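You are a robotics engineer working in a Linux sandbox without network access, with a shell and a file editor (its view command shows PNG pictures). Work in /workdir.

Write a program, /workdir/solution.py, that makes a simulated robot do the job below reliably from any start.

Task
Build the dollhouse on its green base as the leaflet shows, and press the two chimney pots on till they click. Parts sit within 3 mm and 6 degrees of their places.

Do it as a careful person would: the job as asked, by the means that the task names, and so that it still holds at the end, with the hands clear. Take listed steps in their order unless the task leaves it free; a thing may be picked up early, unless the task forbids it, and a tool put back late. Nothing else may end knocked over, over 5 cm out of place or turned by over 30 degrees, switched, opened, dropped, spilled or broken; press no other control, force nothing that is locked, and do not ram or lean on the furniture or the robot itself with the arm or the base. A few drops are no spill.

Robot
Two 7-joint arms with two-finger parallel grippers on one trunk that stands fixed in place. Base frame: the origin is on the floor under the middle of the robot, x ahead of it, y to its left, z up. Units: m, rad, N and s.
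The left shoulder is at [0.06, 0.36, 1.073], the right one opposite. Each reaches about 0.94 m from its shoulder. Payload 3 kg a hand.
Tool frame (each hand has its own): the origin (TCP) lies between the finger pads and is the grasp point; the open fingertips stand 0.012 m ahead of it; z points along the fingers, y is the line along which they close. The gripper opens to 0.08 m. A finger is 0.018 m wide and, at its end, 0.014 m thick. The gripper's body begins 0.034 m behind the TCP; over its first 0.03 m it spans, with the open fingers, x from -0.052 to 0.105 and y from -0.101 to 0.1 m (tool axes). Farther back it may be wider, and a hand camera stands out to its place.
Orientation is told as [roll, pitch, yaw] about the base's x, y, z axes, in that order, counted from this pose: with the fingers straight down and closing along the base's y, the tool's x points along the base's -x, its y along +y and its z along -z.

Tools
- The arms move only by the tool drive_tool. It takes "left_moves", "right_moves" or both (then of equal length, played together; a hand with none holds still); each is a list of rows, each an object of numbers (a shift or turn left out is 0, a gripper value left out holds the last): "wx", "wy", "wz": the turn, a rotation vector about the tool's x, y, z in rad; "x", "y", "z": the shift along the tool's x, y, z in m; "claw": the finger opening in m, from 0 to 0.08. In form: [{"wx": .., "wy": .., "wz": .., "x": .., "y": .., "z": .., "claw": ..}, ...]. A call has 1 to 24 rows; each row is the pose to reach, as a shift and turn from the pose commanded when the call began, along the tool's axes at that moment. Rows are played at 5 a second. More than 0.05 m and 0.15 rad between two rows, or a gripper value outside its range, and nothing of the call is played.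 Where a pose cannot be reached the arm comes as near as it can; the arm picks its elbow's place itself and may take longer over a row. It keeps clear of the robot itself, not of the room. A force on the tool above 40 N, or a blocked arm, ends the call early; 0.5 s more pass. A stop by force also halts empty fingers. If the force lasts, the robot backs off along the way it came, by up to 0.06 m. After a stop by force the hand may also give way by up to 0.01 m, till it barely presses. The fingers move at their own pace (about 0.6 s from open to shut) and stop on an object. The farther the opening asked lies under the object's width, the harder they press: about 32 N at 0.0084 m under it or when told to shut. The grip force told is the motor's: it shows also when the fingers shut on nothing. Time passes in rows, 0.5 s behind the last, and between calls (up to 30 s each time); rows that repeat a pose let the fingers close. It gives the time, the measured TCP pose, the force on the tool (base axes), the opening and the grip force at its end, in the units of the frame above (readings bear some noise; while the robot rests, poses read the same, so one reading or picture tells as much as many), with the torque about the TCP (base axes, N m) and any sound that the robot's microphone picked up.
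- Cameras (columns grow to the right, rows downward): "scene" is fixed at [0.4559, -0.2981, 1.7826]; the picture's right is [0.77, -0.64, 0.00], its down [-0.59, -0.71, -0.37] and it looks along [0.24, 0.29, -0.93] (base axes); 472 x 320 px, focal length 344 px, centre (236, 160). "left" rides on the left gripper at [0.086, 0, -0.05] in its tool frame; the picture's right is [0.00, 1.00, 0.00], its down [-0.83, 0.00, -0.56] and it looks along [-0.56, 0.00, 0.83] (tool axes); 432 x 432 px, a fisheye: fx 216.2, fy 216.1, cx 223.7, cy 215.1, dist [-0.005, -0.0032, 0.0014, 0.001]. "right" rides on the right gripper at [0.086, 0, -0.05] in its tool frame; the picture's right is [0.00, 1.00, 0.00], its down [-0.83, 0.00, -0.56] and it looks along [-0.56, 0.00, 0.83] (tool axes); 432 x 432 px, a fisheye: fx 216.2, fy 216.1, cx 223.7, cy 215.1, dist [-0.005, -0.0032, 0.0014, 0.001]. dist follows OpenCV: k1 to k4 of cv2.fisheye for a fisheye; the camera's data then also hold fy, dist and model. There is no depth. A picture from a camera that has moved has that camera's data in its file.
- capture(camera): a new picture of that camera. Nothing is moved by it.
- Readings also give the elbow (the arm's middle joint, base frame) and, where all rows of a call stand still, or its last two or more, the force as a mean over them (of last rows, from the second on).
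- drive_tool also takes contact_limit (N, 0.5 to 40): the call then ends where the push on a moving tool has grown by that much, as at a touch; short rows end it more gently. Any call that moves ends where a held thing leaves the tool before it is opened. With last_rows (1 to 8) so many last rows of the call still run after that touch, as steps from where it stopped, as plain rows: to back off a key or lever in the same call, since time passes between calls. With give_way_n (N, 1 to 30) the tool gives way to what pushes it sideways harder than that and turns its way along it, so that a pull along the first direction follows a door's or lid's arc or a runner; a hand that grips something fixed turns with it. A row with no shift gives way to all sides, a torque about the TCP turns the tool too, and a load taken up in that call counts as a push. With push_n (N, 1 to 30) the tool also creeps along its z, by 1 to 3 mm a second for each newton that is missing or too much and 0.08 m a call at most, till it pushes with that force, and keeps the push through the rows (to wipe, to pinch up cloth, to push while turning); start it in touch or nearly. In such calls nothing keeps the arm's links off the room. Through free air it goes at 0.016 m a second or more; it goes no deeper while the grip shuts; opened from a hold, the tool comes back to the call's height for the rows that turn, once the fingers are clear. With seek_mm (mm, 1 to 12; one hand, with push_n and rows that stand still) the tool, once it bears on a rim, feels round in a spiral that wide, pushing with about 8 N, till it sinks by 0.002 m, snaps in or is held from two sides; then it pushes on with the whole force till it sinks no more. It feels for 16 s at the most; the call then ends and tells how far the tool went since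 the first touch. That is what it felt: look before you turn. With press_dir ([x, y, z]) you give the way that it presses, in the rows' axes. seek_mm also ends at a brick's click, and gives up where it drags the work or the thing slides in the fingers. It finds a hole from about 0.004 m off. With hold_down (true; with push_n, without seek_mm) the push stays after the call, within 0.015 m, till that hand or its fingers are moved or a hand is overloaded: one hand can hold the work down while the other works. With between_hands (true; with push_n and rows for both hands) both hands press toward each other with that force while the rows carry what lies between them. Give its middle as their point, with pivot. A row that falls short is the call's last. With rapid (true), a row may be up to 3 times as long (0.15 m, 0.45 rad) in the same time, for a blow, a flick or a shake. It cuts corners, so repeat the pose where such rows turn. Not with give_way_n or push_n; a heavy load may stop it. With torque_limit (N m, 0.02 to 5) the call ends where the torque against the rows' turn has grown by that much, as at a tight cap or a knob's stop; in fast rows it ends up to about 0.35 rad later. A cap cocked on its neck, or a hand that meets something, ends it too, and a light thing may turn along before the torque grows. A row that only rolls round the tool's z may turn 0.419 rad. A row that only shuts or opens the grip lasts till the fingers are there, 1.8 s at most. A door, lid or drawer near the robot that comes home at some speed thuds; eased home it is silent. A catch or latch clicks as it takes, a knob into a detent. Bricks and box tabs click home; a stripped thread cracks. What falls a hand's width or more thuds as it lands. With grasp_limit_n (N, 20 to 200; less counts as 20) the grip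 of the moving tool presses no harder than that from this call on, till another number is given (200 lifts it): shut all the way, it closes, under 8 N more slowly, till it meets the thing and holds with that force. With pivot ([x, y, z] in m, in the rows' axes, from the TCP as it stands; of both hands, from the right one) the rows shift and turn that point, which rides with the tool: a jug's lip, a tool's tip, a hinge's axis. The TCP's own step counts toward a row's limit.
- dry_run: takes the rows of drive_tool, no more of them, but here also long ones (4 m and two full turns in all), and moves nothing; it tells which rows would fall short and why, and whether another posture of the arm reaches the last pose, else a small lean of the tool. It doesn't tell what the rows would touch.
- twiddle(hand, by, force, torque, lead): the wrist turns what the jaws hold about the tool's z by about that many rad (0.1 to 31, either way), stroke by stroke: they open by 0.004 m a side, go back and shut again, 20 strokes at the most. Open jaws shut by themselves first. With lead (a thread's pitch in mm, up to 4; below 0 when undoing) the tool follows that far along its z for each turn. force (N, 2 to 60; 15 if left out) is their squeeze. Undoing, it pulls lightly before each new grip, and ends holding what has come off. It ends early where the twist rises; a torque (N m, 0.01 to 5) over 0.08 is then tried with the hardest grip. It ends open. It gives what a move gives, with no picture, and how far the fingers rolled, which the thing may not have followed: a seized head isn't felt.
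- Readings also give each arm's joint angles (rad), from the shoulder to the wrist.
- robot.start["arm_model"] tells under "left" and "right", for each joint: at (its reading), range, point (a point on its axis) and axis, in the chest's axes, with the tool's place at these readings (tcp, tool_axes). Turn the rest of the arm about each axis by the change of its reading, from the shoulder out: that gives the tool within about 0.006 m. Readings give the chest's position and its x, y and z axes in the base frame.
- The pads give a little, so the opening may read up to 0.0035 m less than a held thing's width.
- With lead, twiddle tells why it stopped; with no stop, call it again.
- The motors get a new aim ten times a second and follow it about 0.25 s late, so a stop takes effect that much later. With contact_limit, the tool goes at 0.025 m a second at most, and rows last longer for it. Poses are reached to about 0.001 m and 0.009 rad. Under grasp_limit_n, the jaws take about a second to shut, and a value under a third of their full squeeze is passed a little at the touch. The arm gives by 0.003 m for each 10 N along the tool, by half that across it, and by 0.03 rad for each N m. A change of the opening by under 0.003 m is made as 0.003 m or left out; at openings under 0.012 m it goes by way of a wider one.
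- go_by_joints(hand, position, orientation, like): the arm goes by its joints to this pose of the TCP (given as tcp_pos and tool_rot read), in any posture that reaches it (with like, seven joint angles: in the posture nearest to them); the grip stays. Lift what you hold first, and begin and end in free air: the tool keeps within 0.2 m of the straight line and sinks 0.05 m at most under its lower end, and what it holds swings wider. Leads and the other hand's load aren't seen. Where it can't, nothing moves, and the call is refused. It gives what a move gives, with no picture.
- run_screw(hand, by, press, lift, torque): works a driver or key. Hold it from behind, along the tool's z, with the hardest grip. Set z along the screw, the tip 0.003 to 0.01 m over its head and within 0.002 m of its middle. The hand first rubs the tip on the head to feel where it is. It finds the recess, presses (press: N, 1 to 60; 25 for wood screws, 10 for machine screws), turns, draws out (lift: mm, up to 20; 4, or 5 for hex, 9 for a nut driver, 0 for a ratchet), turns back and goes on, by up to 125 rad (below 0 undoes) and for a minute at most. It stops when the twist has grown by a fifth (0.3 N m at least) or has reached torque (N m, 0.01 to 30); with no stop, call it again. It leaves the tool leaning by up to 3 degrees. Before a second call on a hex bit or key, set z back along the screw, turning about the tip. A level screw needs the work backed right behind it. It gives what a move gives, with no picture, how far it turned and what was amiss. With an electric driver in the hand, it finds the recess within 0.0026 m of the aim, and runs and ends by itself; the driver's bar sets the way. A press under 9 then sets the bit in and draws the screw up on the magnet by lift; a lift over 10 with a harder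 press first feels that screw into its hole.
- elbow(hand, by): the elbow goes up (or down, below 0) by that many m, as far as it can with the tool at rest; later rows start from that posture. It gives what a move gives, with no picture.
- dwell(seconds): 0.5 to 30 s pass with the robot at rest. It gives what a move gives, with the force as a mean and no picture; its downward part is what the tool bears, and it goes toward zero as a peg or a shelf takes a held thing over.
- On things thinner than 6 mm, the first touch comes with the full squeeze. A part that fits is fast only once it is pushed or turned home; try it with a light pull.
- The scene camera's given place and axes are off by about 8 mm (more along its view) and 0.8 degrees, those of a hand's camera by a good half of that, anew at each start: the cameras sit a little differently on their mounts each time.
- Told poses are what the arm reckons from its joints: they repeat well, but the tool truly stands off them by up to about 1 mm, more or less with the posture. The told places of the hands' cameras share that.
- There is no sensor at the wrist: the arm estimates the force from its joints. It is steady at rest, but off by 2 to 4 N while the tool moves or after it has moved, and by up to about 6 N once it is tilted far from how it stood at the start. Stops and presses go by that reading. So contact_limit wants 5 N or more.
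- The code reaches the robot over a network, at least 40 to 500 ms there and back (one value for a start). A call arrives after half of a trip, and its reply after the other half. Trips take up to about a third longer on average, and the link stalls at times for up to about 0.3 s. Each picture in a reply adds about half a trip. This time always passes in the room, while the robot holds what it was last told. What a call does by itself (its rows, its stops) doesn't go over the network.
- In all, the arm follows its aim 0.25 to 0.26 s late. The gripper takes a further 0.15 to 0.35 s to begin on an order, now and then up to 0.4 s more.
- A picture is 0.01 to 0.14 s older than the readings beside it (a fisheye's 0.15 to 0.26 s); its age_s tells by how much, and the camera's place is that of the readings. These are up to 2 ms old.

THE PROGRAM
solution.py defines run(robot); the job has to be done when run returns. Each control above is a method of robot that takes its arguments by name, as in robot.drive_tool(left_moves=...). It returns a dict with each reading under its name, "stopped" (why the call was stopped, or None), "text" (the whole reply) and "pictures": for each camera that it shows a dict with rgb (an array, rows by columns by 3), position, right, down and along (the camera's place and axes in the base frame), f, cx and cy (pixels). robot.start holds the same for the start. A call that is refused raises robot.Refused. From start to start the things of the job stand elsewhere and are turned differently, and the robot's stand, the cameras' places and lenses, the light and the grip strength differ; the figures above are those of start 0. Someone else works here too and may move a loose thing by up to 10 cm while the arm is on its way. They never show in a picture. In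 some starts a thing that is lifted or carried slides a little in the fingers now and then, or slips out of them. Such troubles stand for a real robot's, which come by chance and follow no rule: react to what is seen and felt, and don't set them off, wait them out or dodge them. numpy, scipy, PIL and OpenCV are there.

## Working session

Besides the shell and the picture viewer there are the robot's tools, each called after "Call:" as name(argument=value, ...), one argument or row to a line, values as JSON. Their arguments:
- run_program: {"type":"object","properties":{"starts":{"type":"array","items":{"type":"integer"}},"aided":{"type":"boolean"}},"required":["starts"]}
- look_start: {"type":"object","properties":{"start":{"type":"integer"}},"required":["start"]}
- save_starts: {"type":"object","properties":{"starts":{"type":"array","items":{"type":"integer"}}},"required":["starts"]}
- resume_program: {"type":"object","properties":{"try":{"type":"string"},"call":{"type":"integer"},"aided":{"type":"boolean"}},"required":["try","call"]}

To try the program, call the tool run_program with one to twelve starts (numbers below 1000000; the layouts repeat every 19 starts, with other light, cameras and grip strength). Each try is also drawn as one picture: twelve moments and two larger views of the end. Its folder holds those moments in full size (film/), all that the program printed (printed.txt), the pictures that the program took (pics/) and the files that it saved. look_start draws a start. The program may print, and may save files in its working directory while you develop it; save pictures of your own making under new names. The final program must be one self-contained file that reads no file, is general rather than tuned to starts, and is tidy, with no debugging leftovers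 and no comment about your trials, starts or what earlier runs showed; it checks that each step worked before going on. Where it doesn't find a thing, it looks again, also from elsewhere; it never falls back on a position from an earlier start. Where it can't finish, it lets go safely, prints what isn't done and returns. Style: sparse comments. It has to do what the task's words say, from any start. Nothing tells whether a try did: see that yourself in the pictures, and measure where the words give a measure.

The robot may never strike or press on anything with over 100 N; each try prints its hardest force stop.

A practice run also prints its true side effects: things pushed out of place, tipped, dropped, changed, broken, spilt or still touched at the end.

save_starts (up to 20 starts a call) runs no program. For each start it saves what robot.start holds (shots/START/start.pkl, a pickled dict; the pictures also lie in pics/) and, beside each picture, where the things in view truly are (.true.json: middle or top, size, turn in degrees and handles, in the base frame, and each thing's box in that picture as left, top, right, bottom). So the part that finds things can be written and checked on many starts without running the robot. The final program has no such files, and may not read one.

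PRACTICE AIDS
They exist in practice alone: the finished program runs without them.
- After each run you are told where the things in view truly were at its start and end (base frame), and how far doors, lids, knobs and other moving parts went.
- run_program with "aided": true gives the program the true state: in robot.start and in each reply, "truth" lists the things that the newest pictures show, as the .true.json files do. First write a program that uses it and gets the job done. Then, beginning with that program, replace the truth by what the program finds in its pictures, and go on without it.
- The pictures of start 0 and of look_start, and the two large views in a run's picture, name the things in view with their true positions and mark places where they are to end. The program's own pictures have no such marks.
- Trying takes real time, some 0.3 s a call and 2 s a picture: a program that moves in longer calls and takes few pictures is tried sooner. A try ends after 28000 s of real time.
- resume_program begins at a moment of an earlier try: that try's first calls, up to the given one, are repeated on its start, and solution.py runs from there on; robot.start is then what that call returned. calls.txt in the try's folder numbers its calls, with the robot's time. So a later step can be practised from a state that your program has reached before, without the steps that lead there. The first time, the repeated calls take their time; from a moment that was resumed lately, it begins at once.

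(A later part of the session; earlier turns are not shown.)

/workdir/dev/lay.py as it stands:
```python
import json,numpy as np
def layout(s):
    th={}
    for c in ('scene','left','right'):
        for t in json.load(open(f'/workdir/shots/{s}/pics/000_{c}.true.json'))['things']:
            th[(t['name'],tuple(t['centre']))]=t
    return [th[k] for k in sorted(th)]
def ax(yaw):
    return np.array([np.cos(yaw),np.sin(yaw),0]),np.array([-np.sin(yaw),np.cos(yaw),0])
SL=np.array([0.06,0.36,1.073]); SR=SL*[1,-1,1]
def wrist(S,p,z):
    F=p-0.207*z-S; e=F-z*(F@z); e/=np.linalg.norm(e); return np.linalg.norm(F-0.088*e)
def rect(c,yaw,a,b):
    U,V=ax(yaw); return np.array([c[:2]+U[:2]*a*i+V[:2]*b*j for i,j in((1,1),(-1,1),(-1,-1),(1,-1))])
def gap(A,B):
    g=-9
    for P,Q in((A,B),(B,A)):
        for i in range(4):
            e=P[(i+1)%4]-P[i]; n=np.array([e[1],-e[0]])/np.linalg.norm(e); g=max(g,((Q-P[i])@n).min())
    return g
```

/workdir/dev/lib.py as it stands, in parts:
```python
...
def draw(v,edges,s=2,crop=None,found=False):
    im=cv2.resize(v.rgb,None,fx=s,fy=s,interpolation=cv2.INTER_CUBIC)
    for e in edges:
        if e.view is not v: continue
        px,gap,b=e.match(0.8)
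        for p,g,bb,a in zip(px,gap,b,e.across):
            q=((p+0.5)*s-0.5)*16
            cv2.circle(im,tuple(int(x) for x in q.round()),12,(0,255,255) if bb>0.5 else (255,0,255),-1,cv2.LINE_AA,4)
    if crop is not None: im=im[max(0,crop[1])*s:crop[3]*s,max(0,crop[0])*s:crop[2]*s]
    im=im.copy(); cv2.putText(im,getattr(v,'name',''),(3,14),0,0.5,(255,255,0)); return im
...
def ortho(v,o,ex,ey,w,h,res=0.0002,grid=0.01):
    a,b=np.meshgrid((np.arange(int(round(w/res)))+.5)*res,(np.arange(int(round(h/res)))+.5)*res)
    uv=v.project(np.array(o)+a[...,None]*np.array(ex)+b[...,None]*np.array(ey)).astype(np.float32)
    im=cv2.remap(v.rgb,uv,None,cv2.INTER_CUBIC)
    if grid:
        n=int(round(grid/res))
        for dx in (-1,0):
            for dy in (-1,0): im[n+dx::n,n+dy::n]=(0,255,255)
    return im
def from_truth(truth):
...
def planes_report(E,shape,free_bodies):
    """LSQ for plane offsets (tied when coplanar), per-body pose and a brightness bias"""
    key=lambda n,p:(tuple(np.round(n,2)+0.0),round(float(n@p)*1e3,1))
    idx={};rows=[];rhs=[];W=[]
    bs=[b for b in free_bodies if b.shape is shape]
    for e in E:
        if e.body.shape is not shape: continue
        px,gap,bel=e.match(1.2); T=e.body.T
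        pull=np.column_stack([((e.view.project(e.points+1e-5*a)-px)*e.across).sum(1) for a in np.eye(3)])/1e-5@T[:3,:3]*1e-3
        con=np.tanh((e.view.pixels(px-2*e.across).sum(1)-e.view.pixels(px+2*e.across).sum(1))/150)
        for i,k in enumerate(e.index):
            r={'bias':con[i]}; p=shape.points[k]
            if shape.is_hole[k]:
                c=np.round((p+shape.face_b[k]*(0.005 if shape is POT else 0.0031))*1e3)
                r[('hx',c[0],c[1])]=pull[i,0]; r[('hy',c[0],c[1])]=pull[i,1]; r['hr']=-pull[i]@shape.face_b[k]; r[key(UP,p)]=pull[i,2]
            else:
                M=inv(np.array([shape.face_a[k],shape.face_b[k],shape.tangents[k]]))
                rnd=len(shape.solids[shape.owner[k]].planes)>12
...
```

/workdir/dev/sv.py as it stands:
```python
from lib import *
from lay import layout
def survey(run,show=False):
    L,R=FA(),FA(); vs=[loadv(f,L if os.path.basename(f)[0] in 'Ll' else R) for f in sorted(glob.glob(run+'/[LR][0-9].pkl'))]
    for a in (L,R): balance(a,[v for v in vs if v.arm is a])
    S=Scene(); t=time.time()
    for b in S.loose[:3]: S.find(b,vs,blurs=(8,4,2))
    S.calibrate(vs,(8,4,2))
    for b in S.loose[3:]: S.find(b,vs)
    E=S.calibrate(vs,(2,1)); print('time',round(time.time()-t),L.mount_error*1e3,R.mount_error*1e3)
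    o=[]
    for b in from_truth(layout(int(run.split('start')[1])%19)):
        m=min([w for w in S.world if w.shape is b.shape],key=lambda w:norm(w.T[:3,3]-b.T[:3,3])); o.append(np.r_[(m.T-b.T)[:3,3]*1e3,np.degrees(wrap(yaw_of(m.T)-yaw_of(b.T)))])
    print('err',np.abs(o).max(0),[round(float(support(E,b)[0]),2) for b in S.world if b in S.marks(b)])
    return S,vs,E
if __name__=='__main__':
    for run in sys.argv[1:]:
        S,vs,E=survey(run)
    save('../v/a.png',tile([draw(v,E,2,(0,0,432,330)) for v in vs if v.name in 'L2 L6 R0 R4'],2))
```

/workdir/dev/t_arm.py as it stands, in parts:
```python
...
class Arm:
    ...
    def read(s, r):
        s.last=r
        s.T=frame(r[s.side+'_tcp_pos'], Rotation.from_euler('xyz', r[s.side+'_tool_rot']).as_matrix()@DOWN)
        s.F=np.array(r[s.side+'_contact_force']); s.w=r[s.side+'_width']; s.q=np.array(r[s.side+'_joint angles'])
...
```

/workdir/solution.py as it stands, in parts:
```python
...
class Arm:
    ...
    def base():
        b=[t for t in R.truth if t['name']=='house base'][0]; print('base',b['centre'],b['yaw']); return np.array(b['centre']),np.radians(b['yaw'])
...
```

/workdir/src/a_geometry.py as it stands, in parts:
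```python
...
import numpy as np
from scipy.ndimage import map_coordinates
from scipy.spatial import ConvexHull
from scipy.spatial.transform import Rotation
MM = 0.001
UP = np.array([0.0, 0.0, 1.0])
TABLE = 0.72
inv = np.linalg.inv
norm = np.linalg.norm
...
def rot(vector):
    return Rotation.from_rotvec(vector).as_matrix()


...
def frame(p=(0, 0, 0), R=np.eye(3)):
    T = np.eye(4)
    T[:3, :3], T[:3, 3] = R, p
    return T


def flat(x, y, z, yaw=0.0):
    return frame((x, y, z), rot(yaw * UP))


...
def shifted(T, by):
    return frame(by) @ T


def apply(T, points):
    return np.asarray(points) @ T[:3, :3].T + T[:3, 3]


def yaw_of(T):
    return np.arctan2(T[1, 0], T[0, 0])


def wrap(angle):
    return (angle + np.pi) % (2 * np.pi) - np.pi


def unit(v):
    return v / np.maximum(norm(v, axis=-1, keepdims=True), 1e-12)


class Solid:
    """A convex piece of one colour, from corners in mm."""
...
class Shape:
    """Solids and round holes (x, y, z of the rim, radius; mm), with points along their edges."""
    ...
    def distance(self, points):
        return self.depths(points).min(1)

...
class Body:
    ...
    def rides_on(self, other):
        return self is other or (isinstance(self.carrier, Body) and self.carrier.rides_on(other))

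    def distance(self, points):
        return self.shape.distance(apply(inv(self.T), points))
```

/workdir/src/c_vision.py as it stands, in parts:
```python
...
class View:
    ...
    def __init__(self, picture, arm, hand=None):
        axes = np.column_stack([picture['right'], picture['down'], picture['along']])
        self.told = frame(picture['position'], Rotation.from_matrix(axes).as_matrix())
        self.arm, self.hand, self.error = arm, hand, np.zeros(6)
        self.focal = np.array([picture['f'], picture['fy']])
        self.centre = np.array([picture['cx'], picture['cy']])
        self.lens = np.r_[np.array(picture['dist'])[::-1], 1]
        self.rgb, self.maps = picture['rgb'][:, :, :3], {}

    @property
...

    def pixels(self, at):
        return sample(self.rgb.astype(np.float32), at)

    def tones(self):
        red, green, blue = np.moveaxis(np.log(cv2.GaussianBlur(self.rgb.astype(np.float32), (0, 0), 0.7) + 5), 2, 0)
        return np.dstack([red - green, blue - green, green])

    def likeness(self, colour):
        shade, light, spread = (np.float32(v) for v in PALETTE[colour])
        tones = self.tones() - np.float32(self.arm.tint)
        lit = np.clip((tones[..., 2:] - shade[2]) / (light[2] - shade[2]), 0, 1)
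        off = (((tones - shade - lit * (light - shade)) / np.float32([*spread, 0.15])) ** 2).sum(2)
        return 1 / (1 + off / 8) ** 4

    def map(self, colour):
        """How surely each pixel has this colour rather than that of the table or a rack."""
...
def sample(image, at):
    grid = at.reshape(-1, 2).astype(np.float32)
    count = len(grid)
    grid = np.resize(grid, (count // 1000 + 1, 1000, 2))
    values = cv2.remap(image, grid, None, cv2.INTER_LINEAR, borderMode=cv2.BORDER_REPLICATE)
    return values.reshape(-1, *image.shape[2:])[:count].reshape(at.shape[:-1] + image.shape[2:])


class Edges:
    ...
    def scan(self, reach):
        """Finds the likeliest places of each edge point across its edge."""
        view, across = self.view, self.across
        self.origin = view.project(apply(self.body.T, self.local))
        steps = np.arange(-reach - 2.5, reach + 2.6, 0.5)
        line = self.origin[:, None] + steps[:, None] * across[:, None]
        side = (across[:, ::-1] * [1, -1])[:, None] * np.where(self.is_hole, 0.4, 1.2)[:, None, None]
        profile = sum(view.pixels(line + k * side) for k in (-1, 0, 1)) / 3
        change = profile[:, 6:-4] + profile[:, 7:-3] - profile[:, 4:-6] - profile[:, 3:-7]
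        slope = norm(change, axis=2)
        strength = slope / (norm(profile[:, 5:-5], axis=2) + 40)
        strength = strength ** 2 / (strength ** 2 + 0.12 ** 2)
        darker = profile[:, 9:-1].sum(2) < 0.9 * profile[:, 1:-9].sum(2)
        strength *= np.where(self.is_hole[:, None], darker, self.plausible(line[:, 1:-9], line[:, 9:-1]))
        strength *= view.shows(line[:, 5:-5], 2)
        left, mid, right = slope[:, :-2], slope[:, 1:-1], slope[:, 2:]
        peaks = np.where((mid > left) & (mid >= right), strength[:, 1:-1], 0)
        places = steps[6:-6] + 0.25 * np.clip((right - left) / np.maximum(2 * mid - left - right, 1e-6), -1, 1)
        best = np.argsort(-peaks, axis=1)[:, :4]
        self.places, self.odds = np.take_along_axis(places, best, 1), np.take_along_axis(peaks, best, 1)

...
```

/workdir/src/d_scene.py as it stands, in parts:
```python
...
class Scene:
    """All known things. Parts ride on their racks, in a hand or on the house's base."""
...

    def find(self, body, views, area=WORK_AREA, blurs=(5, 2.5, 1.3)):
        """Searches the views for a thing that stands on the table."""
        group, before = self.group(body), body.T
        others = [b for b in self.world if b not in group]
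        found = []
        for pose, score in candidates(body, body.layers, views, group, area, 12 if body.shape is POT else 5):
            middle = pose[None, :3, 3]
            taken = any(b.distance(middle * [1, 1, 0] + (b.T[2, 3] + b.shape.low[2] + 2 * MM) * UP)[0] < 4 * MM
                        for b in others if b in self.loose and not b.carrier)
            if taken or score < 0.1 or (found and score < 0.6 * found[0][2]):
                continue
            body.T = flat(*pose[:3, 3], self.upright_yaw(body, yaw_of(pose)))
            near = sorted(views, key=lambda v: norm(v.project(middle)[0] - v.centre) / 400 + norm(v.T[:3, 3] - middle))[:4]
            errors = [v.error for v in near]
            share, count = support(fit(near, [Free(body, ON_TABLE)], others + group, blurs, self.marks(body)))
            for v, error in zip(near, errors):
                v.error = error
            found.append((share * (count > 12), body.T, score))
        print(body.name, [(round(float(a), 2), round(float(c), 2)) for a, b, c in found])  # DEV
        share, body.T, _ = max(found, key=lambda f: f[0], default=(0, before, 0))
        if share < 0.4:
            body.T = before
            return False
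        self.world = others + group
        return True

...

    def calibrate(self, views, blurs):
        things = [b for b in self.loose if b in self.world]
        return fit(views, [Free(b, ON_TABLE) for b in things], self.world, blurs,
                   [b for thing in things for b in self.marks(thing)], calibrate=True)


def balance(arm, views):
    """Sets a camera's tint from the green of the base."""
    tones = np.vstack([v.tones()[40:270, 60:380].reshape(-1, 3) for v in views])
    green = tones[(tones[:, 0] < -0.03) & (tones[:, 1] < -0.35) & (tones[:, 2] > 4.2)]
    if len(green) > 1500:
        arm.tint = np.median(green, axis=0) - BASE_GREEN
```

View /workdir/v/a.png

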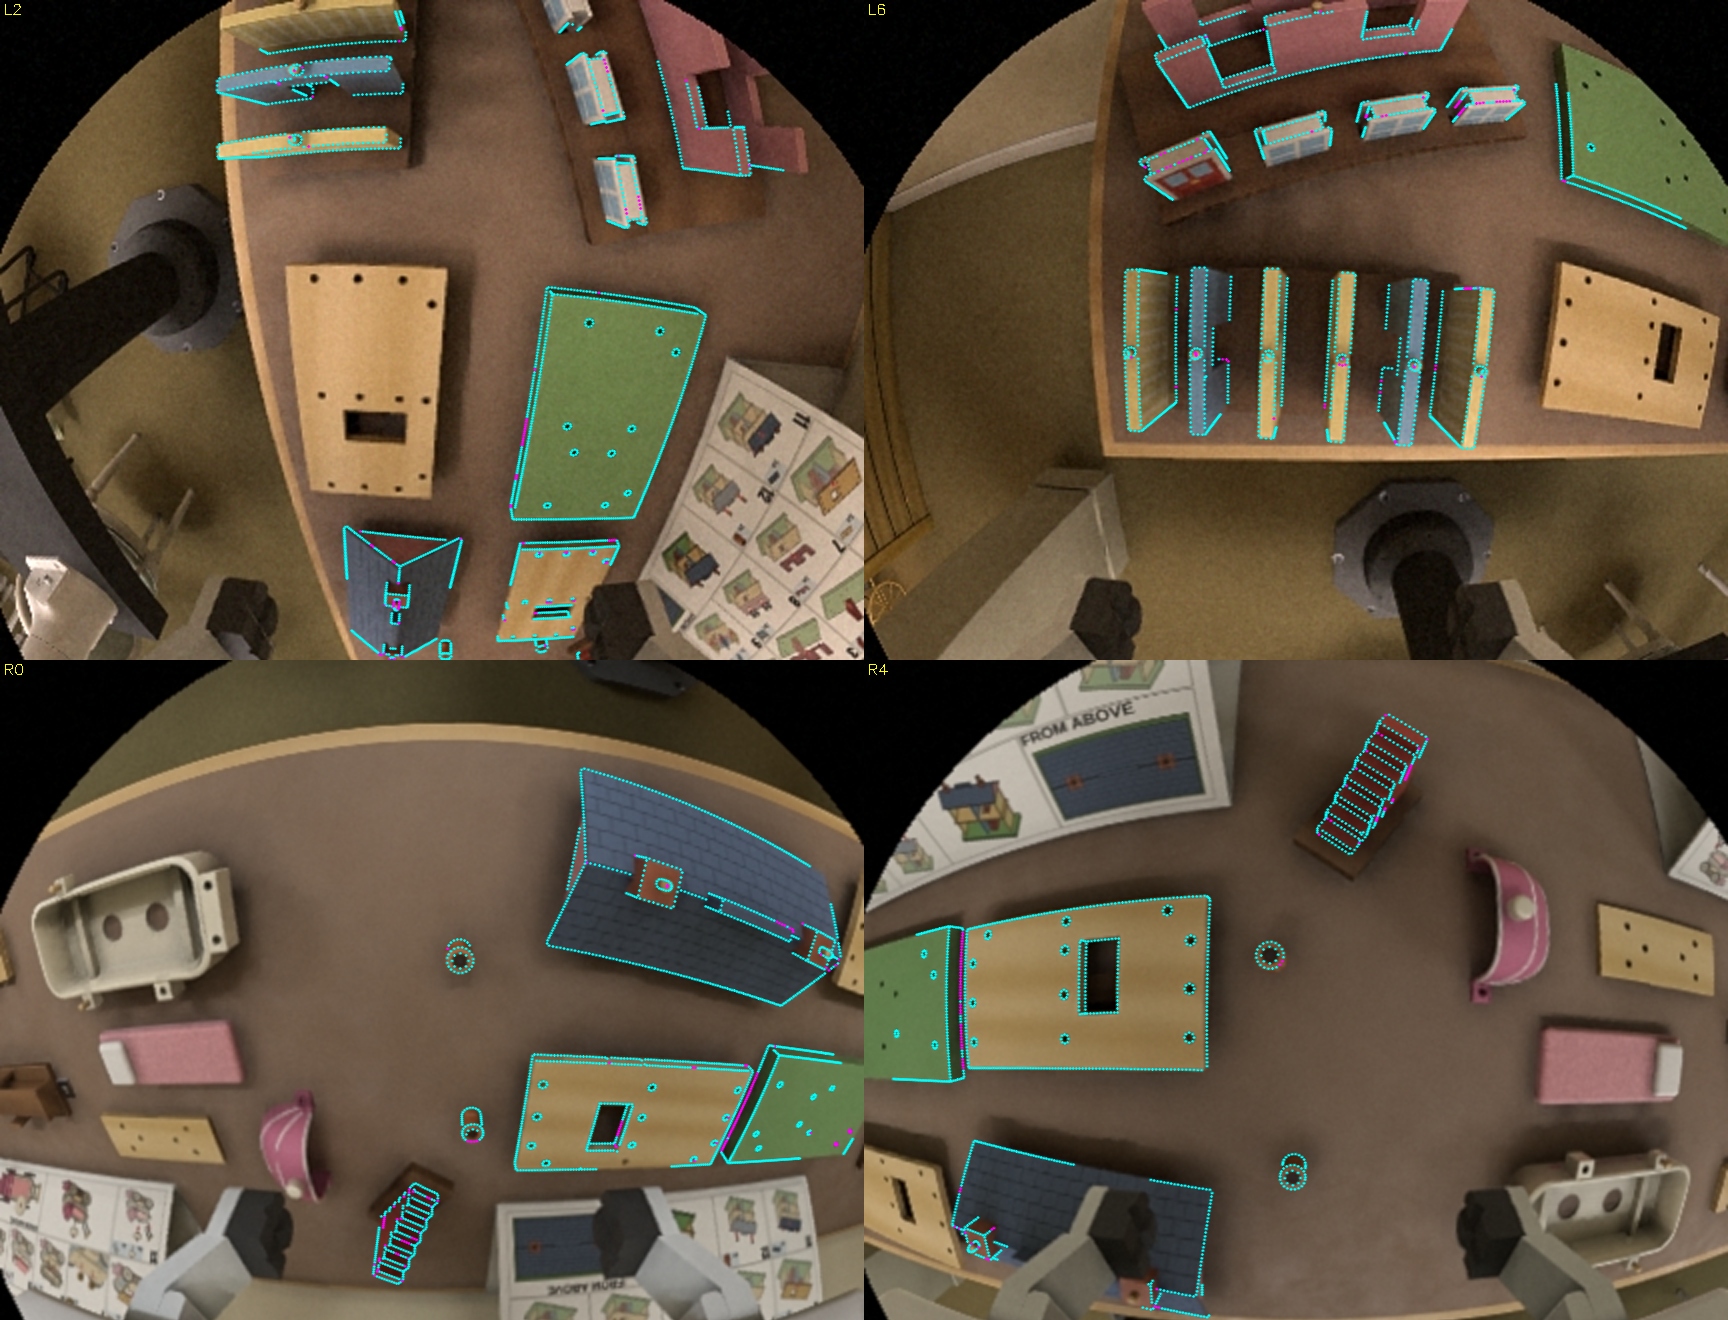

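```bash
cd /workdir; python - <<'E'
s=open('src/a_geometry.py').read()
s=s.replace("return Rotation.from_rotvec(vector).as_matrix()","return cv2.Rodrigues(np.array(vector, float))[0]")
s=s.replace("from scipy.ndimage import map_coordinates\n","")
open('src/a_geometry.py','w').write(s)
s=open('src/c_vision.py').read()
s=s.replace("""        self.rgb, self.maps = picture['rgb'][:, :, :3], {}
""","""        self.rgb, self.maps = picture['rgb'][:, :, :3].astype(np.float32), {}
        red, green, blue = np.moveaxis(np.log(cv2.GaussianBlur(self.rgb, (0, 0), 0.7) + 5), 2, 0)
        self.tones = np.dstack([red - green, blue - green, green])
""")
i=s.index("    def pixels(self, at):"); j=s.index("    def likeness(")
s=s[:i]+s[j:]
s=s.replace("self.tones()","self.tones").replace("view.pixels(line + k * side)","sample(view.rgb, line + k * side)")
open('src/c_vision.py','w').write(s)
s=open('src/d_scene.py').read()
s=s.replace("v.tones()","v.tones").replace("blurs=(5, 2.5, 1.3)):","blurs=(5, 2.5, 1.3), least=0.5):").replace("if share < 0.4:","if share < least:")
s=s.replace("""    def calibrate(self, views, blurs):""","""    def read_survey(self, views):
        \"\"\"Calibrates the cameras on the big flat things and finds the rest; gives what is missing.\"\"\"
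        self.world = []
        for body in self.loose[:3]:
            self.find(body, views, blurs=(8, 4, 2), least=0.2)
        if self.world:
            self.calibrate(views, (8, 5, 3))
        self.world = []
        missing = [body.name for body in self.loose if not self.find(body, views)]
        if not missing:
            self.calibrate(views, (2, 1))
        return missing

    def calibrate(self, views, blurs):""")
open('src/d_scene.py','w').write(s)
s=open('dev/lib.py').read()
s=s.replace("im=cv2.resize(v.rgb,","im=cv2.resize(v.rgb.astype(np.uint8),").replace("cv2.remap(v.rgb,","cv2.remap(v.rgb.astype(np.uint8),").replace("e.view.pixels(","sample(e.view.rgb,")
open('dev/lib.py','w').write(s)
s=open('dev/sv.py').read()
i=s.index("    for b in S.loose[:3]"); j=s.index("print('time'")
s=s[:i]+"    print(S.read_survey(vs)); E=S.calibrate(vs,(1,)); "+s[j:]
open('dev/sv.py','w').write(s)
E
cat > src/e_plan.py <<'E'
# ---------------------------------------------------------------- planning

DOWN = np.diag([-1.0, 1.0, -1.0])
WRIST_REACH = 0.712


def hand_axes(heading, lean=(0, 0)):
    """The camera stands out toward the heading; the fingers lean toward lean, by its length."""
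    return rot([lean[1], -lean[0], 0]) @ rot((heading + np.pi) * UP) @ DOWN


def lattice(*spans, step=6):
    axes = [np.linspace(low, high, int(np.ceil(abs(high - low) / step)) + 1) for low, high in spans]
    return np.array(list(itertools.product(*axes))) * MM


PALM = np.vstack([lattice((-21, 21), (-102, 102), (-34, -34))]
                 + [lattice((-x, x), (-102, 102), (z, z), step=7) for x, z in ((25, -48), (28, -68), (32, -95))]
                 + [lattice((-52, -30), (-22, 22), (-85, -48), step=8), lattice((68, 105), (-17, 17), (-72, -36), step=8),
                    lattice((30, 68), (-10, 10), (-62, -62), step=8), lattice((-45, 45), (-45, 45), (-170, -110), step=15)])
WRIST = unit(lattice((-1, 1), (-1, 1), (-1, 0), step=0.3)) * 0.065


def finger_points(opening):
    one = np.vstack([lattice((-9, 9), (0, y), (z, z), step=5) for y, z in
                     ((14, 12), (14, 6), (14, 0), (14, -6), (17, -12), (21, -19), (24, -26))]) + [0, opening / 2, 0]
    return np.vstack([one, one * [1, -1, 1]])


def finger_shape(opening):
    """The fingers with a margin, to mask them in pictures."""
    outline = ((-0.3, 13.5), (16, 13.5), (27, -25), (27, -36), (-0.3, -36))
    return Shape([Solid('other', [(x, s * (opening / MM / 2 + y), z) for x in (-11, 11) for y, z in outline])
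                  for s in SIDES])


def wrist_of(shoulder, T):
    flange = T[:3, 3] - 0.207 * T[:3, 2]
    out = flange - shoulder
    return flange - 0.088 * unit(out - T[:3, 2] * (out @ T[:3, 2]))


def stretch(arm, T):
    return norm(wrist_of(arm.shoulder, T) - arm.shoulder)


def gap(points, bodies):
    """The least distance of the points from the bodies, counted up to 3 cm."""
    least = 0.03
    for body in bodies:
        local, shape = apply(inv(body.T), points), body.shape
        local = local[((local > shape.low - least) & (local < shape.high + least)).all(1)]
        if len(local):
            least = min(least, shape.distance(local).min())
    return least


def hand_gap(arm, T, opening, part, world):
    others = [b for b in world if b is not part]
    bulk = np.vstack([apply(T, PALM), wrist_of(arm.shoulder, T) + WRIST])
    fingers = apply(T, finger_points(opening))
    return min(gap(bulk, others) - 2 * MM, gap(fingers, others), fingers[:, 2].min() - TABLE, bulk[:, 2].min() - TABLE)


class Grasp:
    """A hand pose on a part, the part's width there and the opening to come and go with."""

    def __init__(self, point, heading, lean, width, play, cost=0.0, turn=0.0):
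        heading, lean = np.radians(heading), np.radians(lean)
        self.pose = frame(np.array(point) * MM, hand_axes(heading, lean))
        self.approach = flat(*self.pose[:3, 3], np.radians(turn)) @ frame(R=self.pose[:3, :3])
        self.width, self.opening = width * MM, min((width + play) * MM, 0.08)
        self.cost = cost + norm(lean) ** 2 * 4 + abs(turn) / 4


def grasps_for(shape):
    leans = range(0, 55, 5)
    if shape is STAIRS:
        return [Grasp((0, y, z), 90, (0, a), 26, 22 + abs(turn), k / 4, turn) for a in leans for turn in (0, -12, 12, -22, 22)
                for k, (y, z) in enumerate(((19, 50), (13, 42), (5, 33), (-4, 24)))]
    if shape in (DOOR_WALL, WINDOW_WALL):
        return [Grasp((0, 0, 57), 90, (0, a), 59, 14, abs(a - 20) / 30) for a in leans]
    if shape in (DOOR, WINDOW):
        return [Grasp((0, 0, shape.high[2] / MM - 1), 90, (0, a), 44, 14, abs(a - 20) / 30) for a in range(0, 45, 3)]
    if shape in (SIDE_WALL, INNER_WALL):
        return [Grasp((0, y, 61), 90, (0, a), 8, 14, abs(y + 8) / 20 + abs(a - 15) / 30)
                for a in leans for y in (-8, -16, -24, -32)]
    if shape is FLOOR:
        return [Grasp((27, -35.85, 11), 0, (-a, 0), 36.3, 13) for a in (0, 5, 10, 15)]
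    if shape is ROOF:
        return ([Grasp((0, 0, 61.5), 90, (0, a), 60, 12, abs(a - 20) / 30) for a in leans[:8]]
                + [Grasp((0, 0, 58), 180, (-a, 0), 8, 14, 3) for a in leans[:5]])
    return [Grasp((0, 0, 18), 0, (a, 0), 16, 20, abs(a - 20) / 30) for a in leans]


def strain(arm, T):
    """A cost that grows as the arm straightens or its last joint nears a limit."""
    reach, heading = stretch(arm, T), arm.split(T)[3]
    out = T[:3, 3] - arm.shoulder
    twist = abs(heading - np.arctan2(out[1], out[0]) - arm.easy_heading)
    if reach > WRIST_REACH or twist > 2.4:
        return np.inf
    return (max(reach - 0.685, 0) / 0.012) ** 2 + 4 * max(twist - 1.9, 0)


def plan_grasp(arm, part, seat, world):
    """The best grasp that is in reach and in the clear both at the part and at its seat."""
    options = []
    for grasp in grasps_for(part.shape):
        for spin in np.radians(np.arange(0, 360, 15 if part.shape is POT else 360)):
            T = part.T @ flat(0, 0, 0, spin)
            goal = facing(arm, seat) if part.shape is POT else seat
            pick, place = T @ grasp.approach, goal @ grasp.pose
            options.append((grasp.cost + strain(arm, pick) + strain(arm, place), grasp, pick, place))
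    best = (np.inf, None, None, 0)
    for cost, grasp, pick, place in sorted(options, key=lambda o: o[0]):
        if cost >= best[0]:
            break
        room = min(hand_gap(arm, T, grasp.opening, part, world) for T in (pick, place))
        room = min(room, gap(apply(pick, PALM), [part]))
        cost += (max(0.006 - room, 0) / 0.002) ** 2 if room > 0.5 * MM else np.inf
        best = min(best, (cost, grasp, pick, room), key=lambda b: b[0])
    return best


def facing(arm, seat):
    """A round part's seat, turned so that a grasp's lean points away from the shoulder."""
    out = seat[:3, 3] - arm.shoulder
    return flat(*seat[:3, 3], np.arctan2(out[1], out[0]))


def outline_gap(body, T, other):
    """The gap between the footprints of a body at pose T and another body."""
    corners = [apply(pose, [(x, y, 0) for x in (s.low[0], s.high[0]) for y in (s.low[1], s.high[1])])[:, :2]
               for pose, s in ((T, body.shape), (other.T, other.shape))]
    a, b = (c @ np.hstack([T[:2, :2], other.T[:2, :2]]) for c in corners)
    return max((a.min(0) - b.max(0)).max(), (b.min(0) - a.max(0)).max())


def between(A, B, share):
    turn = wrap(yaw_of(B) - yaw_of(A))
    return flat(*(A[:3, 3] + share * (B[:3, 3] - A[:3, 3])), yaw_of(A) + share * turn)


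def site_strain(left, right, T):
    """How far the arms have to stretch for the farthest steps with the base at T."""
    reaches = [stretch(left, T @ frame((0.048, 0.046, 0.1), hand_axes(np.pi / 2, (0, 0.35)))),
               stretch(left, T @ frame((0.091, -0.012, 0.08), hand_axes(np.pi / 2, (0, 0.35)))),
               stretch(right, T @ frame((0.027, -0.036, 0.1), hand_axes(0))) - 0.01,
               stretch(right, facing(right, T @ frame((-0.068, 0, 0.25))) @ frame(R=hand_axes(0, (0.45, 0))))]
    return np.log(np.exp(np.array(reaches) / 0.005).sum()) * 0.005


def plan_site(left, right, base, world):
    """Where to slide the base so that both arms reach all of the house: a path of poses."""
    others = [b for b in world if not b.carrier and b is not base and not b.rides_on(base)]

    def room(T):
        return min(outline_gap(base, T, b) - (4 * MM if b.shape is FLOOR else 0) for b in others)

    def cost(T):
        return (max(site_strain(left, right, T), 0.675) + 0.05 * norm(T[:2, 3] - base.T[:2, 3])
                + 0.02 * abs(wrap(yaw_of(T) - yaw_of(base.T))) + 3 * max(0.008 - room(T), 0))

    path, least = [base.T], cost(base.T)
    steps = [s for s in itertools.product((-3 * MM, 0, 3 * MM), (-3 * MM, 0, 3 * MM), (-0.02, 0, 0.02)) if any(s)]
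    while True:
        T = path[-1]
        options = [flat(T[0, 3] + dx, T[1, 3] + dy, T[2, 3], yaw_of(T) + turn) for dx, dy, turn in steps]
        costs = [cost(option) for option in options]
        if min(costs) > least - 1e-5:
            return path
        path, least = path + [options[np.argmin(costs)]], min(costs)


E
cd dev; cat > feas.py <<'E'
from lib import *
from lay import layout
class A:
    def __init__(s,sign): s.shoulder=np.array([.06,.36*sign,1.073]); s.easy_heading=sign*2.0
    def split(s,T):
        z=T[:3,2]; lean=z[:2]*np.arccos(np.clip(-z[2],-1,1))/max(np.hypot(*z[:2]),1e-9)
        H=rot([lean[1],-lean[0],0]).T@T[:3,:3]; mid=s.easy_heading
        return np.r_[T[:3,3],wrap(np.arctan2(H[1,0],H[0,0])-mid)+mid,lean]
L,R=A(1),A(-1); L.easy_heading=1.9; R.easy_heading=-1.6
def scene(s):
    S=Scene(); tr=from_truth(layout(s)); g=lambda n:sorted([b.T for b in tr if b.name==n],key=lambda T:T[0,3])
    S.base.T=g('house base')[0]; S.floors[0].T,S.floors[1].T=g('house floor'); S.roof.T=flat(0.65,-0.275,0.738,-np.pi/2)
    S.loose[4].T=g('door wall')[0]; a,b=g('inner wall'); S.loose[5].T=flat(*(a+b)[:3,3]/2,yaw_of(a)); S.loose[6].T=g('staircase')[0]
    S.pots[0].T=flat(.70,-.45,.72); S.pots[1].T=flat(.76,-.47,.72); S.world=S.loose+S.riders; return S
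def steps(S):
    o=[(R,S.stairs,27,-4,18)]
    for k,z in enumerate((18,97)):
        o+=[(L,[S.door_wall,S.window_wall][k],0,46,z)]
        o+=[(L,S.door,-48,46,z+10),(L,S.windows[0],48,46,z+30)] if k==0 else [(L,S.windows[1],-48,46,z+30),(L,S.windows[2],48,46,z+30)]
        o+=[(L,S.side_walls[2*k],91,-4,z),(L,S.side_walls[2*k+1],-91,-4,z),(L,S.inner_walls[k],0,-4,z),(R,S.floors[k],0,0,z+70)]
    return o+[(R,S.roof,0,0,176),(R,S.pots[0],-68,0,233.3),(R,S.pots[1],68,0,233.3)]
if __name__=='__main__':
  for s in map(int,sys.argv[1:]):
    S=scene(s); out=[]
    for arm,part,x,y,z in steps(S):
        seat=frame(np.array([x,y,z])*MM); c,g,pick,room=plan_grasp(arm,part,S.base.T@seat,S.world)
        out.append('%s:'%part.name[:4]+('XXXX' if g is None else '%d/%d/%d'%(round(np.degrees(np.arccos(-g.pose[2,2]))),round(room*1e3),round(max(stretch(arm,pick),stretch(arm,(facing(arm,S.base.T@seat) if part.shape is POT else S.base.T@seat)@g.pose))*1e3)-600)))
        part.carrier=S.base; part.local=seat
        if part is S.stairs:
            p=plan_site(L,R,S.base,S.world); S.base.T=p[-1]; out.append('[%.3f %.3f %.0f %.3f]'%(*p[-1][:2,3],np.degrees(yaw_of(p[-1])),site_strain(L,R,p[-1])))
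    print(s,*out)
E
(python feas.py 0 1 2 3 4 5 6 7 8 9 > f1.txt 2>&1 &  python feas.py 10 11 12 13 14 15 16 17 18 > f2.txt 2>&1; wait; cat f1.txt f2.txt)
```

```text
0 stai:25/9/89 [0.800 0.032 -95 0.725] door:25/2/101 door:XXXX wind:XXXX side:20/6/92 side:15/6/43 inne:15/9/62 floo:0/9/106 wind:25/15/91 wind:XXXX wind:XXXX side:20/6/85 side:15/6/36 inne:15/16/62 floo:10/10/86 roof:25/23/84 chim:35/3/86 chim:10/5/85
1 stai:35/16/92 [0.759 0.006 -96 0.701] door:15/5/98 door:XXXX wind:XXXX side:15/6/83 side:15/6/15 inne:15/9/37 floo:0/10/58 wind:20/13/78 wind:XXXX wind:XXXX side:15/6/77 side:15/6/8 inne:15/16/37 floo:0/14/61 roof:15/23/62 chim:20/4/78 chim:5/5/55
2 stai:20/14/91 [0.758 0.025 -102 0.686] door:15/5/89 door:XXXX wind:XXXX side:15/6/61 side:15/6/16 inne:15/9/25 floo:0/10/66 wind:20/13/84 wind:XXXX wind:XXXX side:15/6/54 side:15/6/8 inne:15/16/26 floo:0/14/65 roof:15/23/74 chim:20/4/93 chim:0/6/75
3 stai:15/15/88 [0.762 0.017 -101 0.694] door:15/5/96 door:XXXX wind:XXXX side:15/6/70 side:15/6/21 inne:15/9/32 floo:0/10/66 wind:25/15/84 wind:XXXX wind:XXXX side:15/6/63 side:15/6/14 inne:15/16/33 floo:0/14/65 roof:15/23/73 chim:20/4/91 chim:0/6/76
4 stai:XXXX [0.792 0.016 -102 0.719] door:25/2/100 door:XXXX wind:XXXX side:20/6/81 side:15/6/50 inne:15/9/59 floo:5/9/81 wind:25/15/90 wind:XXXX wind:XXXX side:15/6/87 side:15/6/43 inne:15/16/60 floo:5/13/79 roof:20/22/87 chim:30/3/89 chim:5/5/83
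5 stai:25/15/85 [0.794 0.016 -92 0.730] door:25/2/102 door:XXXX wind:XXXX side:20/6/89 side:15/6/39 inne:15/9/65 floo:0/5/94 wind:40/16/96 wind:XXXX wind:XXXX side:20/6/89 side:15/6/32 inne:15/16/65 floo:5/13/84 roof:20/22/81 chim:25/3/94 chim:10/4/77
6 stai:30/15/84 [0.783 0.023 -99 0.710] door:20/4/100 door:XXXX wind:XXXX side:15/6/87 side:15/6/36 inne:15/9/49 floo:0/10/87 wind:20/13/92 wind:XXXX wind:XXXX side:15/6/81 side:15/6/29 inne:15/16/50 floo:0/14/86 roof:20/22/80 chim:25/3/96 chim:5/5/80
7 stai:25/15/88 [0.778 0.030 -99 0.704] door:20/4/92 door:XXXX wind:XXXX side:15/6/80 side:15/6/28 inne:15/9/42 floo:0/10/86 wind:25/15/87 wind:XXXX wind:XXXX side:15/6/74 side:15/6/21 inne:15/16/42 floo:0/11/85 roof:20/22/80 chim:25/3/95 chim:5/5/79
8 stai:25/15/86 [0.788 0.048 -86 0.715] door:20/4/95 door:XXXX wind:XXXX side:20/6/92 side:15/6/16 inne:15/9/48 floo:15/8/85 wind:20/13/87 wind:XXXX wind:XXXX side:20/6/85 side:15/6/9 inne:15/16/49 floo:10/12/89 roof:20/22/89 chim:30/3/87 chim:15/4/73
9 stai:30/9/90 [0.792 0.030 -100 0.715] door:20/4/105 door:XXXX wind:XXXX side:15/6/90 side:15/6/43 inne:15/9/54 floo:5/9/88 wind:25/15/84 wind:XXXX wind:XXXX side:15/6/84 side:15/6/36 inne:15/16/55 floo:5/13/86 roof:20/22/92 chim:30/3/94 chim:5/5/90
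10 stai:25/15/91 [0.762 0.013 -96 0.700] door:15/5/98 door:XXXX wind:XXXX side:15/6/82 side:15/6/15 inne:15/9/36 floo:0/10/64 wind:20/13/83 wind:XXXX wind:XXXX side:15/6/75 side:15/6/8 inne:15/16/37 floo:0/14/83 roof:15/23/68 chim:20/4/84 chim:5/5/60
11 stai:35/16/87 [0.788 0.022 -98 0.716] door:20/4/105 door:XXXX wind:XXXX side:20/6/82 side:15/6/39 inne:15/9/54 floo:5/9/81 wind:25/15/84 wind:XXXX wind:XXXX side:15/6/88 side:15/6/32 inne:15/16/55 floo:5/13/79 roof:20/22/83 chim:30/3/85 chim:5/5/85
12 stai:30/15/90 [0.796 0.021 -92 0.729] door:25/2/102 door:XXXX wind:XXXX side:20/6/88 side:15/6/39 inne:15/9/64 floo:10/8/82 wind:25/15/93 wind:XXXX wind:XXXX side:20/6/87 side:15/6/32 inne:15/16/65 floo:5/9/88 roof:20/22/86 chim:30/3/85 chim:10/4/81
13 stai:25/15/90 [0.781 0.023 -95 0.713] door:20/4/98 door:XXXX wind:XXXX side:20/6/83 side:15/6/28 inne:15/9/49 floo:0/10/85 wind:30/14/91 wind:XXXX wind:XXXX side:15/6/88 side:15/6/21 inne:15/16/49 floo:XXXX roof:20/22/76 chim:25/3/90 chim:5/5/83
14 stai:30/13/88 [0.778 0.008 -104 0.709] door:20/4/102 door:XXXX wind:XXXX side:15/6/83 side:15/6/43 inne:15/9/50 floo:0/10/76 wind:25/15/92 wind:XXXX wind:XXXX side:15/6/77 side:15/6/35 inne:15/16/51 floo:0/14/80 roof:15/23/84 chim:25/3/88 chim:0/6/84
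15 stai:20/14/85 [0.764 0.043 -89 0.694] door:15/5/87 door:XXXX wind:XXXX side:15/6/81 side:15/6/-2 inne:15/9/28 floo:0/10/80 wind:30/14/90 wind:XXXX wind:XXXX side:15/6/74 side:15/6/-9 inne:15/16/28 floo:0/14/80 roof:15/23/82 chim:20/4/95 chim:5/5/82
16 stai:35/16/89 [0.822 0.031 -94 0.745] door:30/1/112 door:XXXX wind:XXXX side:20/6/93 side:15/6/63 inne:15/9/82 floo:XXXX wind:35/15/92 wind:XXXX wind:XXXX side:20/6/92 side:15/6/56 inne:15/16/83 floo:10/3/106 roof:30/22/90 chim:40/3/93 chim:15/4/89
17 stai:20/14/86 [0.795 0.042 -89 0.721] door:20/4/103 door:XXXX wind:XXXX side:20/6/88 side:15/6/28 inne:15/9/55 floo:15/8/85 wind:25/15/83 wind:XXXX wind:XXXX side:20/6/87 side:15/6/21 inne:15/16/56 floo:10/7/90 roof:25/23/81 chim:30/3/93 chim:15/4/74
18 stai:25/15/91 [0.789 0.007 -87 0.733] door:25/2/103 door:XXXX wind:XXXX side:20/6/94 side:15/6/32 inne:15/9/67 floo:0/10/86 wind:30/14/86 wind:XXXX wind:XXXX side:20/6/86 side:15/6/25 inne:15/16/67 floo:0/14/85 roof:15/23/85 chim:20/4/95 chim:10/4/74
```

```bash
cd /workdir; python - <<'E'
s=open('src/e_plan.py').read()
s=s.replace("def __init__(self, point, heading, lean, width, play, cost=0.0, turn=0.0):","def __init__(self, point, heading, lean, width, play, cost=0.0, turn=0.0, early=0):")
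s=s.replace("""        self.cost = cost +""","""        self.early = early * MM
        self.cost = cost +""")
s=s.replace("Grasp((0, 0, 57), 90, (0, a), 59, 14, abs(a - 20) / 30)","Grasp((0, 2, 60), 90, (0, a), 59, 14, abs(a - 20) / 30)")
s=s.replace("44, 14, abs(a - 20) / 30) for a in range(0, 45, 3)]","44, 14, abs(a - 20) / 30, early=17)\n                for a in range(0, 45, 3)]")
s=s.replace("Grasp((0, 0, 18), 0,","Grasp((0, 0, 19), 0,")
s=s.replace("goal @ grasp.pose\n","shifted(goal, grasp.early * UP) @ grasp.pose\n")
i=s.index("def plan_site(")
s=s[:i]+'''def plan_site(left, right, base, world):
    """Poses that slide the base to where both arms reach all of the house.

    A floor in front of it may be nudged along with its stand, by less than 4 cm."""
    others = [b for b in world if not b.carrier and b is not base]
    ahead = [b for b in others if b.shape is FLOOR and apply(inv(base.T), b.T[:3, 3])[1] < -0.09
             and abs(apply(inv(base.T), b.T[:3, 3])[0]) < 0.16 and b.T[0, 3] > 0.6]

    def nudge(T):
        return max([0.004 - outline_gap(base, T, b) for b in ahead] + [0])

    def cost(T):
        room = min(outline_gap(base, T, b) for b in others if b not in ahead)
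        return (max(site_strain(left, right, T), 0.678) + 0.05 * norm(T[:2, 3] - base.T[:2, 3])
                + 0.02 * abs(wrap(yaw_of(T) - yaw_of(base.T))) + 3 * max(0.01 - room, 0)
                + 0.2 * nudge(T) + 3 * max(nudge(T) - 0.046, 0) + max(-1.85 - yaw_of(T), 0))

    path, least = [base.T], cost(base.T)
    steps = [s for s in itertools.product((-3 * MM, 0, 3 * MM), (-3 * MM, 0, 3 * MM), (-0.02, 0, 0.02)) if any(s)]
    while True:
        T = path[-1]
        options = [flat(T[0, 3] + dx, T[1, 3] + dy, T[2, 3], yaw_of(T) + turn) for dx, dy, turn in steps]
        costs = [cost(option) for option in options]
        if min(costs) > least - 1e-5:
            return path + [T @ frame((0, min(nudge(T), 0.012), 0))]
        path, least = path + [options[np.argmin(costs)]], min(costs)


'''
open('src/e_plan.py','w').write(s)
s=open('dev/feas.py').read()
s=s.replace("S.base.T=p[-1];","d=-outline_gap(S.base,p[-2],S.floors[0]); S.base.T=p[-1]; f=S.floors[0]; q=apply(inv(p[-1]),f.T[:3,3]); f.T=p[-1]@flat(q[0],-0.122,0.018) if d>0.009 else f.T; out.append('push%d'%(d*1e3));")
open('dev/feas.py','w').write(s)
E
cd dev; (python feas.py 0 1 4 5 8 9  > f1.txt 2>&1 &  python feas.py 12 13 14 15 16 17 18 > f2.txt 2>&1; wait; cat f1.txt f2.txt); python - <<'E'
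from feas import *
S=scene(4)
for g in grasps_for(STAIRS):
    T=S.stairs.T@g.approach
    if stretch(R,T)<0.722: print(g.pose[:3,3],round(np.degrees(np.arccos(-g.pose[2,2]))),round(np.degrees(yaw_of(g.approach)-yaw_of(g.pose))),round(stretch(R,T),3),strain(R,T),round(hand_gap(R,T,g.opening,S.stairs,S.world),3),round(gap(apply(T,PALM),[S.stairs]),3))
E
```

```text
0 stai:25/9/89 push41 [0.758 0.034 -93 0.689] door:15/7/86 door:9/3/84 wind:18/2/95 side:15/6/72 side:15/6/1 inne:15/9/24 floo:0/5/71 wind:25/15/85 wind:9/3/80 wind:18/2/89 side:15/6/66 side:15/6/-7 inne:15/16/24 floo:0/14/70 roof:15/23/74 chim:20/5/90 chim:15/5/33
1 stai:35/16/92 push13 [0.744 0.005 -96 0.688] door:15/7/87 door:9/3/85 wind:21/2/88 side:15/6/71 side:15/6/2 inne:15/9/24 floo:0/9/44 wind:20/16/78 wind:9/3/81 wind:18/2/89 side:15/6/65 side:15/6/-6 inne:15/16/25 floo:0/14/61 roof:15/23/49 chim:15/5/81 chim:5/5/41
4 stai:XXXX push27 [0.750 0.018 -94 0.689] door:15/7/86 door:9/3/83 wind:XXXX side:15/6/72 side:15/6/0 inne:15/9/24 floo:10/8/38 wind:25/15/85 wind:9/3/79 wind:18/2/89 side:15/6/66 side:15/6/-8 inne:15/16/24 floo:0/14/63 roof:15/23/60 chim:15/5/91 chim:15/5/18
5 stai:25/15/85 push41 [0.770 0.016 -104 0.698] door:20/6/92 door:15/2/94 wind:21/2/97 side:15/6/71 side:15/6/33 inne:15/9/39 floo:0/5/72 wind:40/17/97 wind:15/2/88 wind:21/2/90 side:15/6/64 side:15/6/26 inne:15/16/40 floo:0/14/71 roof:15/23/81 chim:25/4/85 chim:10/6/42
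8 stai:25/15/86 push37 [0.761 0.047 -93 0.687] door:15/7/84 door:9/3/82 wind:18/2/92 side:15/6/68 side:15/6/-1 inne:15/9/21 floo:0/5/80 wind:20/16/89 wind:9/3/78 wind:15/2/94 side:15/6/61 side:15/6/-9 inne:15/16/21 floo:0/14/79 roof:15/23/84 chim:25/4/84 chim:15/5/42
9 stai:30/9/90 push26 [0.753 0.030 -92 0.687] door:15/7/84 door:9/3/80 wind:18/2/94 side:15/6/73 side:15/6/-4 inne:15/9/22 floo:0/5/64 wind:20/16/90 wind:9/3/76 wind:18/2/88 side:15/6/66 side:15/6/-11 inne:15/16/23 floo:0/14/64 roof:15/23/67 chim:20/5/82 chim:15/5/28
12 stai:30/15/90 push41 [0.769 0.013 -100 0.702] door:20/6/93 door:15/2/90 wind:18/2/109 side:15/6/80 side:15/6/27 inne:15/9/41 floo:0/7/70 wind:20/16/85 wind:15/2/85 wind:21/2/95 side:15/6/73 side:15/6/20 inne:15/16/41 floo:0/11/69 roof:15/23/76 chim:20/5/94 chim:5/6/63
13 stai:25/15/90 push26 [0.754 0.025 -95 0.688] door:15/7/87 door:9/3/85 wind:XXXX side:15/6/71 side:15/6/2 inne:15/9/24 floo:0/10/62 wind:30/16/93 wind:9/3/81 wind:18/2/88 side:15/6/64 side:15/6/-5 inne:15/16/25 floo:XXXX roof:15/23/67 chim:20/5/83 chim:15/5/24
14 stai:30/13/88 push22 [0.754 0.012 -102 0.689] door:20/6/80 door:9/3/96 wind:XXXX side:15/6/65 side:15/6/16 inne:15/9/28 floo:0/5/56 wind:25/15/93 wind:9/3/92 wind:18/2/89 side:15/6/59 side:15/6/8 inne:15/16/28 floo:0/14/80 roof:15/23/64 chim:20/5/82 chim:10/6/29
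15 stai:20/14/85 push7 [0.755 0.041 -88 0.688] door:15/7/81 door:9/3/74 wind:XXXX side:15/6/76 side:15/6/-11 inne:15/9/21 floo:0/7/71 wind:30/16/91 wind:9/3/70 wind:18/2/88 side:15/6/70 side:15/6/-18 inne:15/16/22 floo:0/14/71 roof:15/23/72 chim:20/5/85 chim:15/5/39
16 stai:35/16/89 push41 [0.774 0.031 -91 0.706] door:20/6/90 door:12/2/89 wind:XXXX side:15/6/91 side:15/6/14 inne:15/9/41 floo:0/5/83 wind:20/16/86 wind:9/3/94 wind:24/1/91 side:15/6/85 side:15/6/7 inne:15/16/41 floo:0/7/82 roof:15/23/85 chim:25/4/84 chim:15/5/49
17 stai:20/14/86 push39 [0.753 0.037 -87 0.688] door:15/7/81 door:9/3/73 wind:21/2/88 side:15/6/78 side:15/6/-12 inne:15/9/22 floo:0/5/68 wind:20/16/90 wind:9/3/69 wind:18/2/88 side:15/6/72 side:15/6/-19 inne:15/16/22 floo:0/10/67 roof:15/23/68 chim:20/5/81 chim:15/5/36
18 stai:25/15/91 push41 [0.768 0.013 -102 0.699] door:20/6/92 door:15/2/91 wind:XXXX side:15/6/75 side:15/6/29 inne:15/9/39 floo:0/5/69 wind:30/16/87 wind:15/2/85 wind:21/2/92 side:15/6/68 side:15/6/21 inne:15/16/40 floo:0/14/68 roof:15/23/77 chim:25/4/80 chim:10/6/42
[ 0.   -0.    0.02] 40 22 0.72 inf 0.009 0.011
[ 0.   -0.    0.02] 45 12 0.719 inf 0.009 0.014
[ 0.   -0.    0.02] 45 22 0.718 inf 0.009 0.013
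[ 0.   -0.    0.02] 50 0 0.721 inf 0.009 0.017
[0.   0.01 0.03] 50 12 0.722 inf 0.018 0.014
[ 0.   -0.    0.02] 50 12 0.717 inf 0.009 0.014
[0.   0.01 0.03] 50 22 0.722 inf 0.018 0.012
[ 0.   -0.    0.02] 50 22 0.717 inf 0.009 0.013
```

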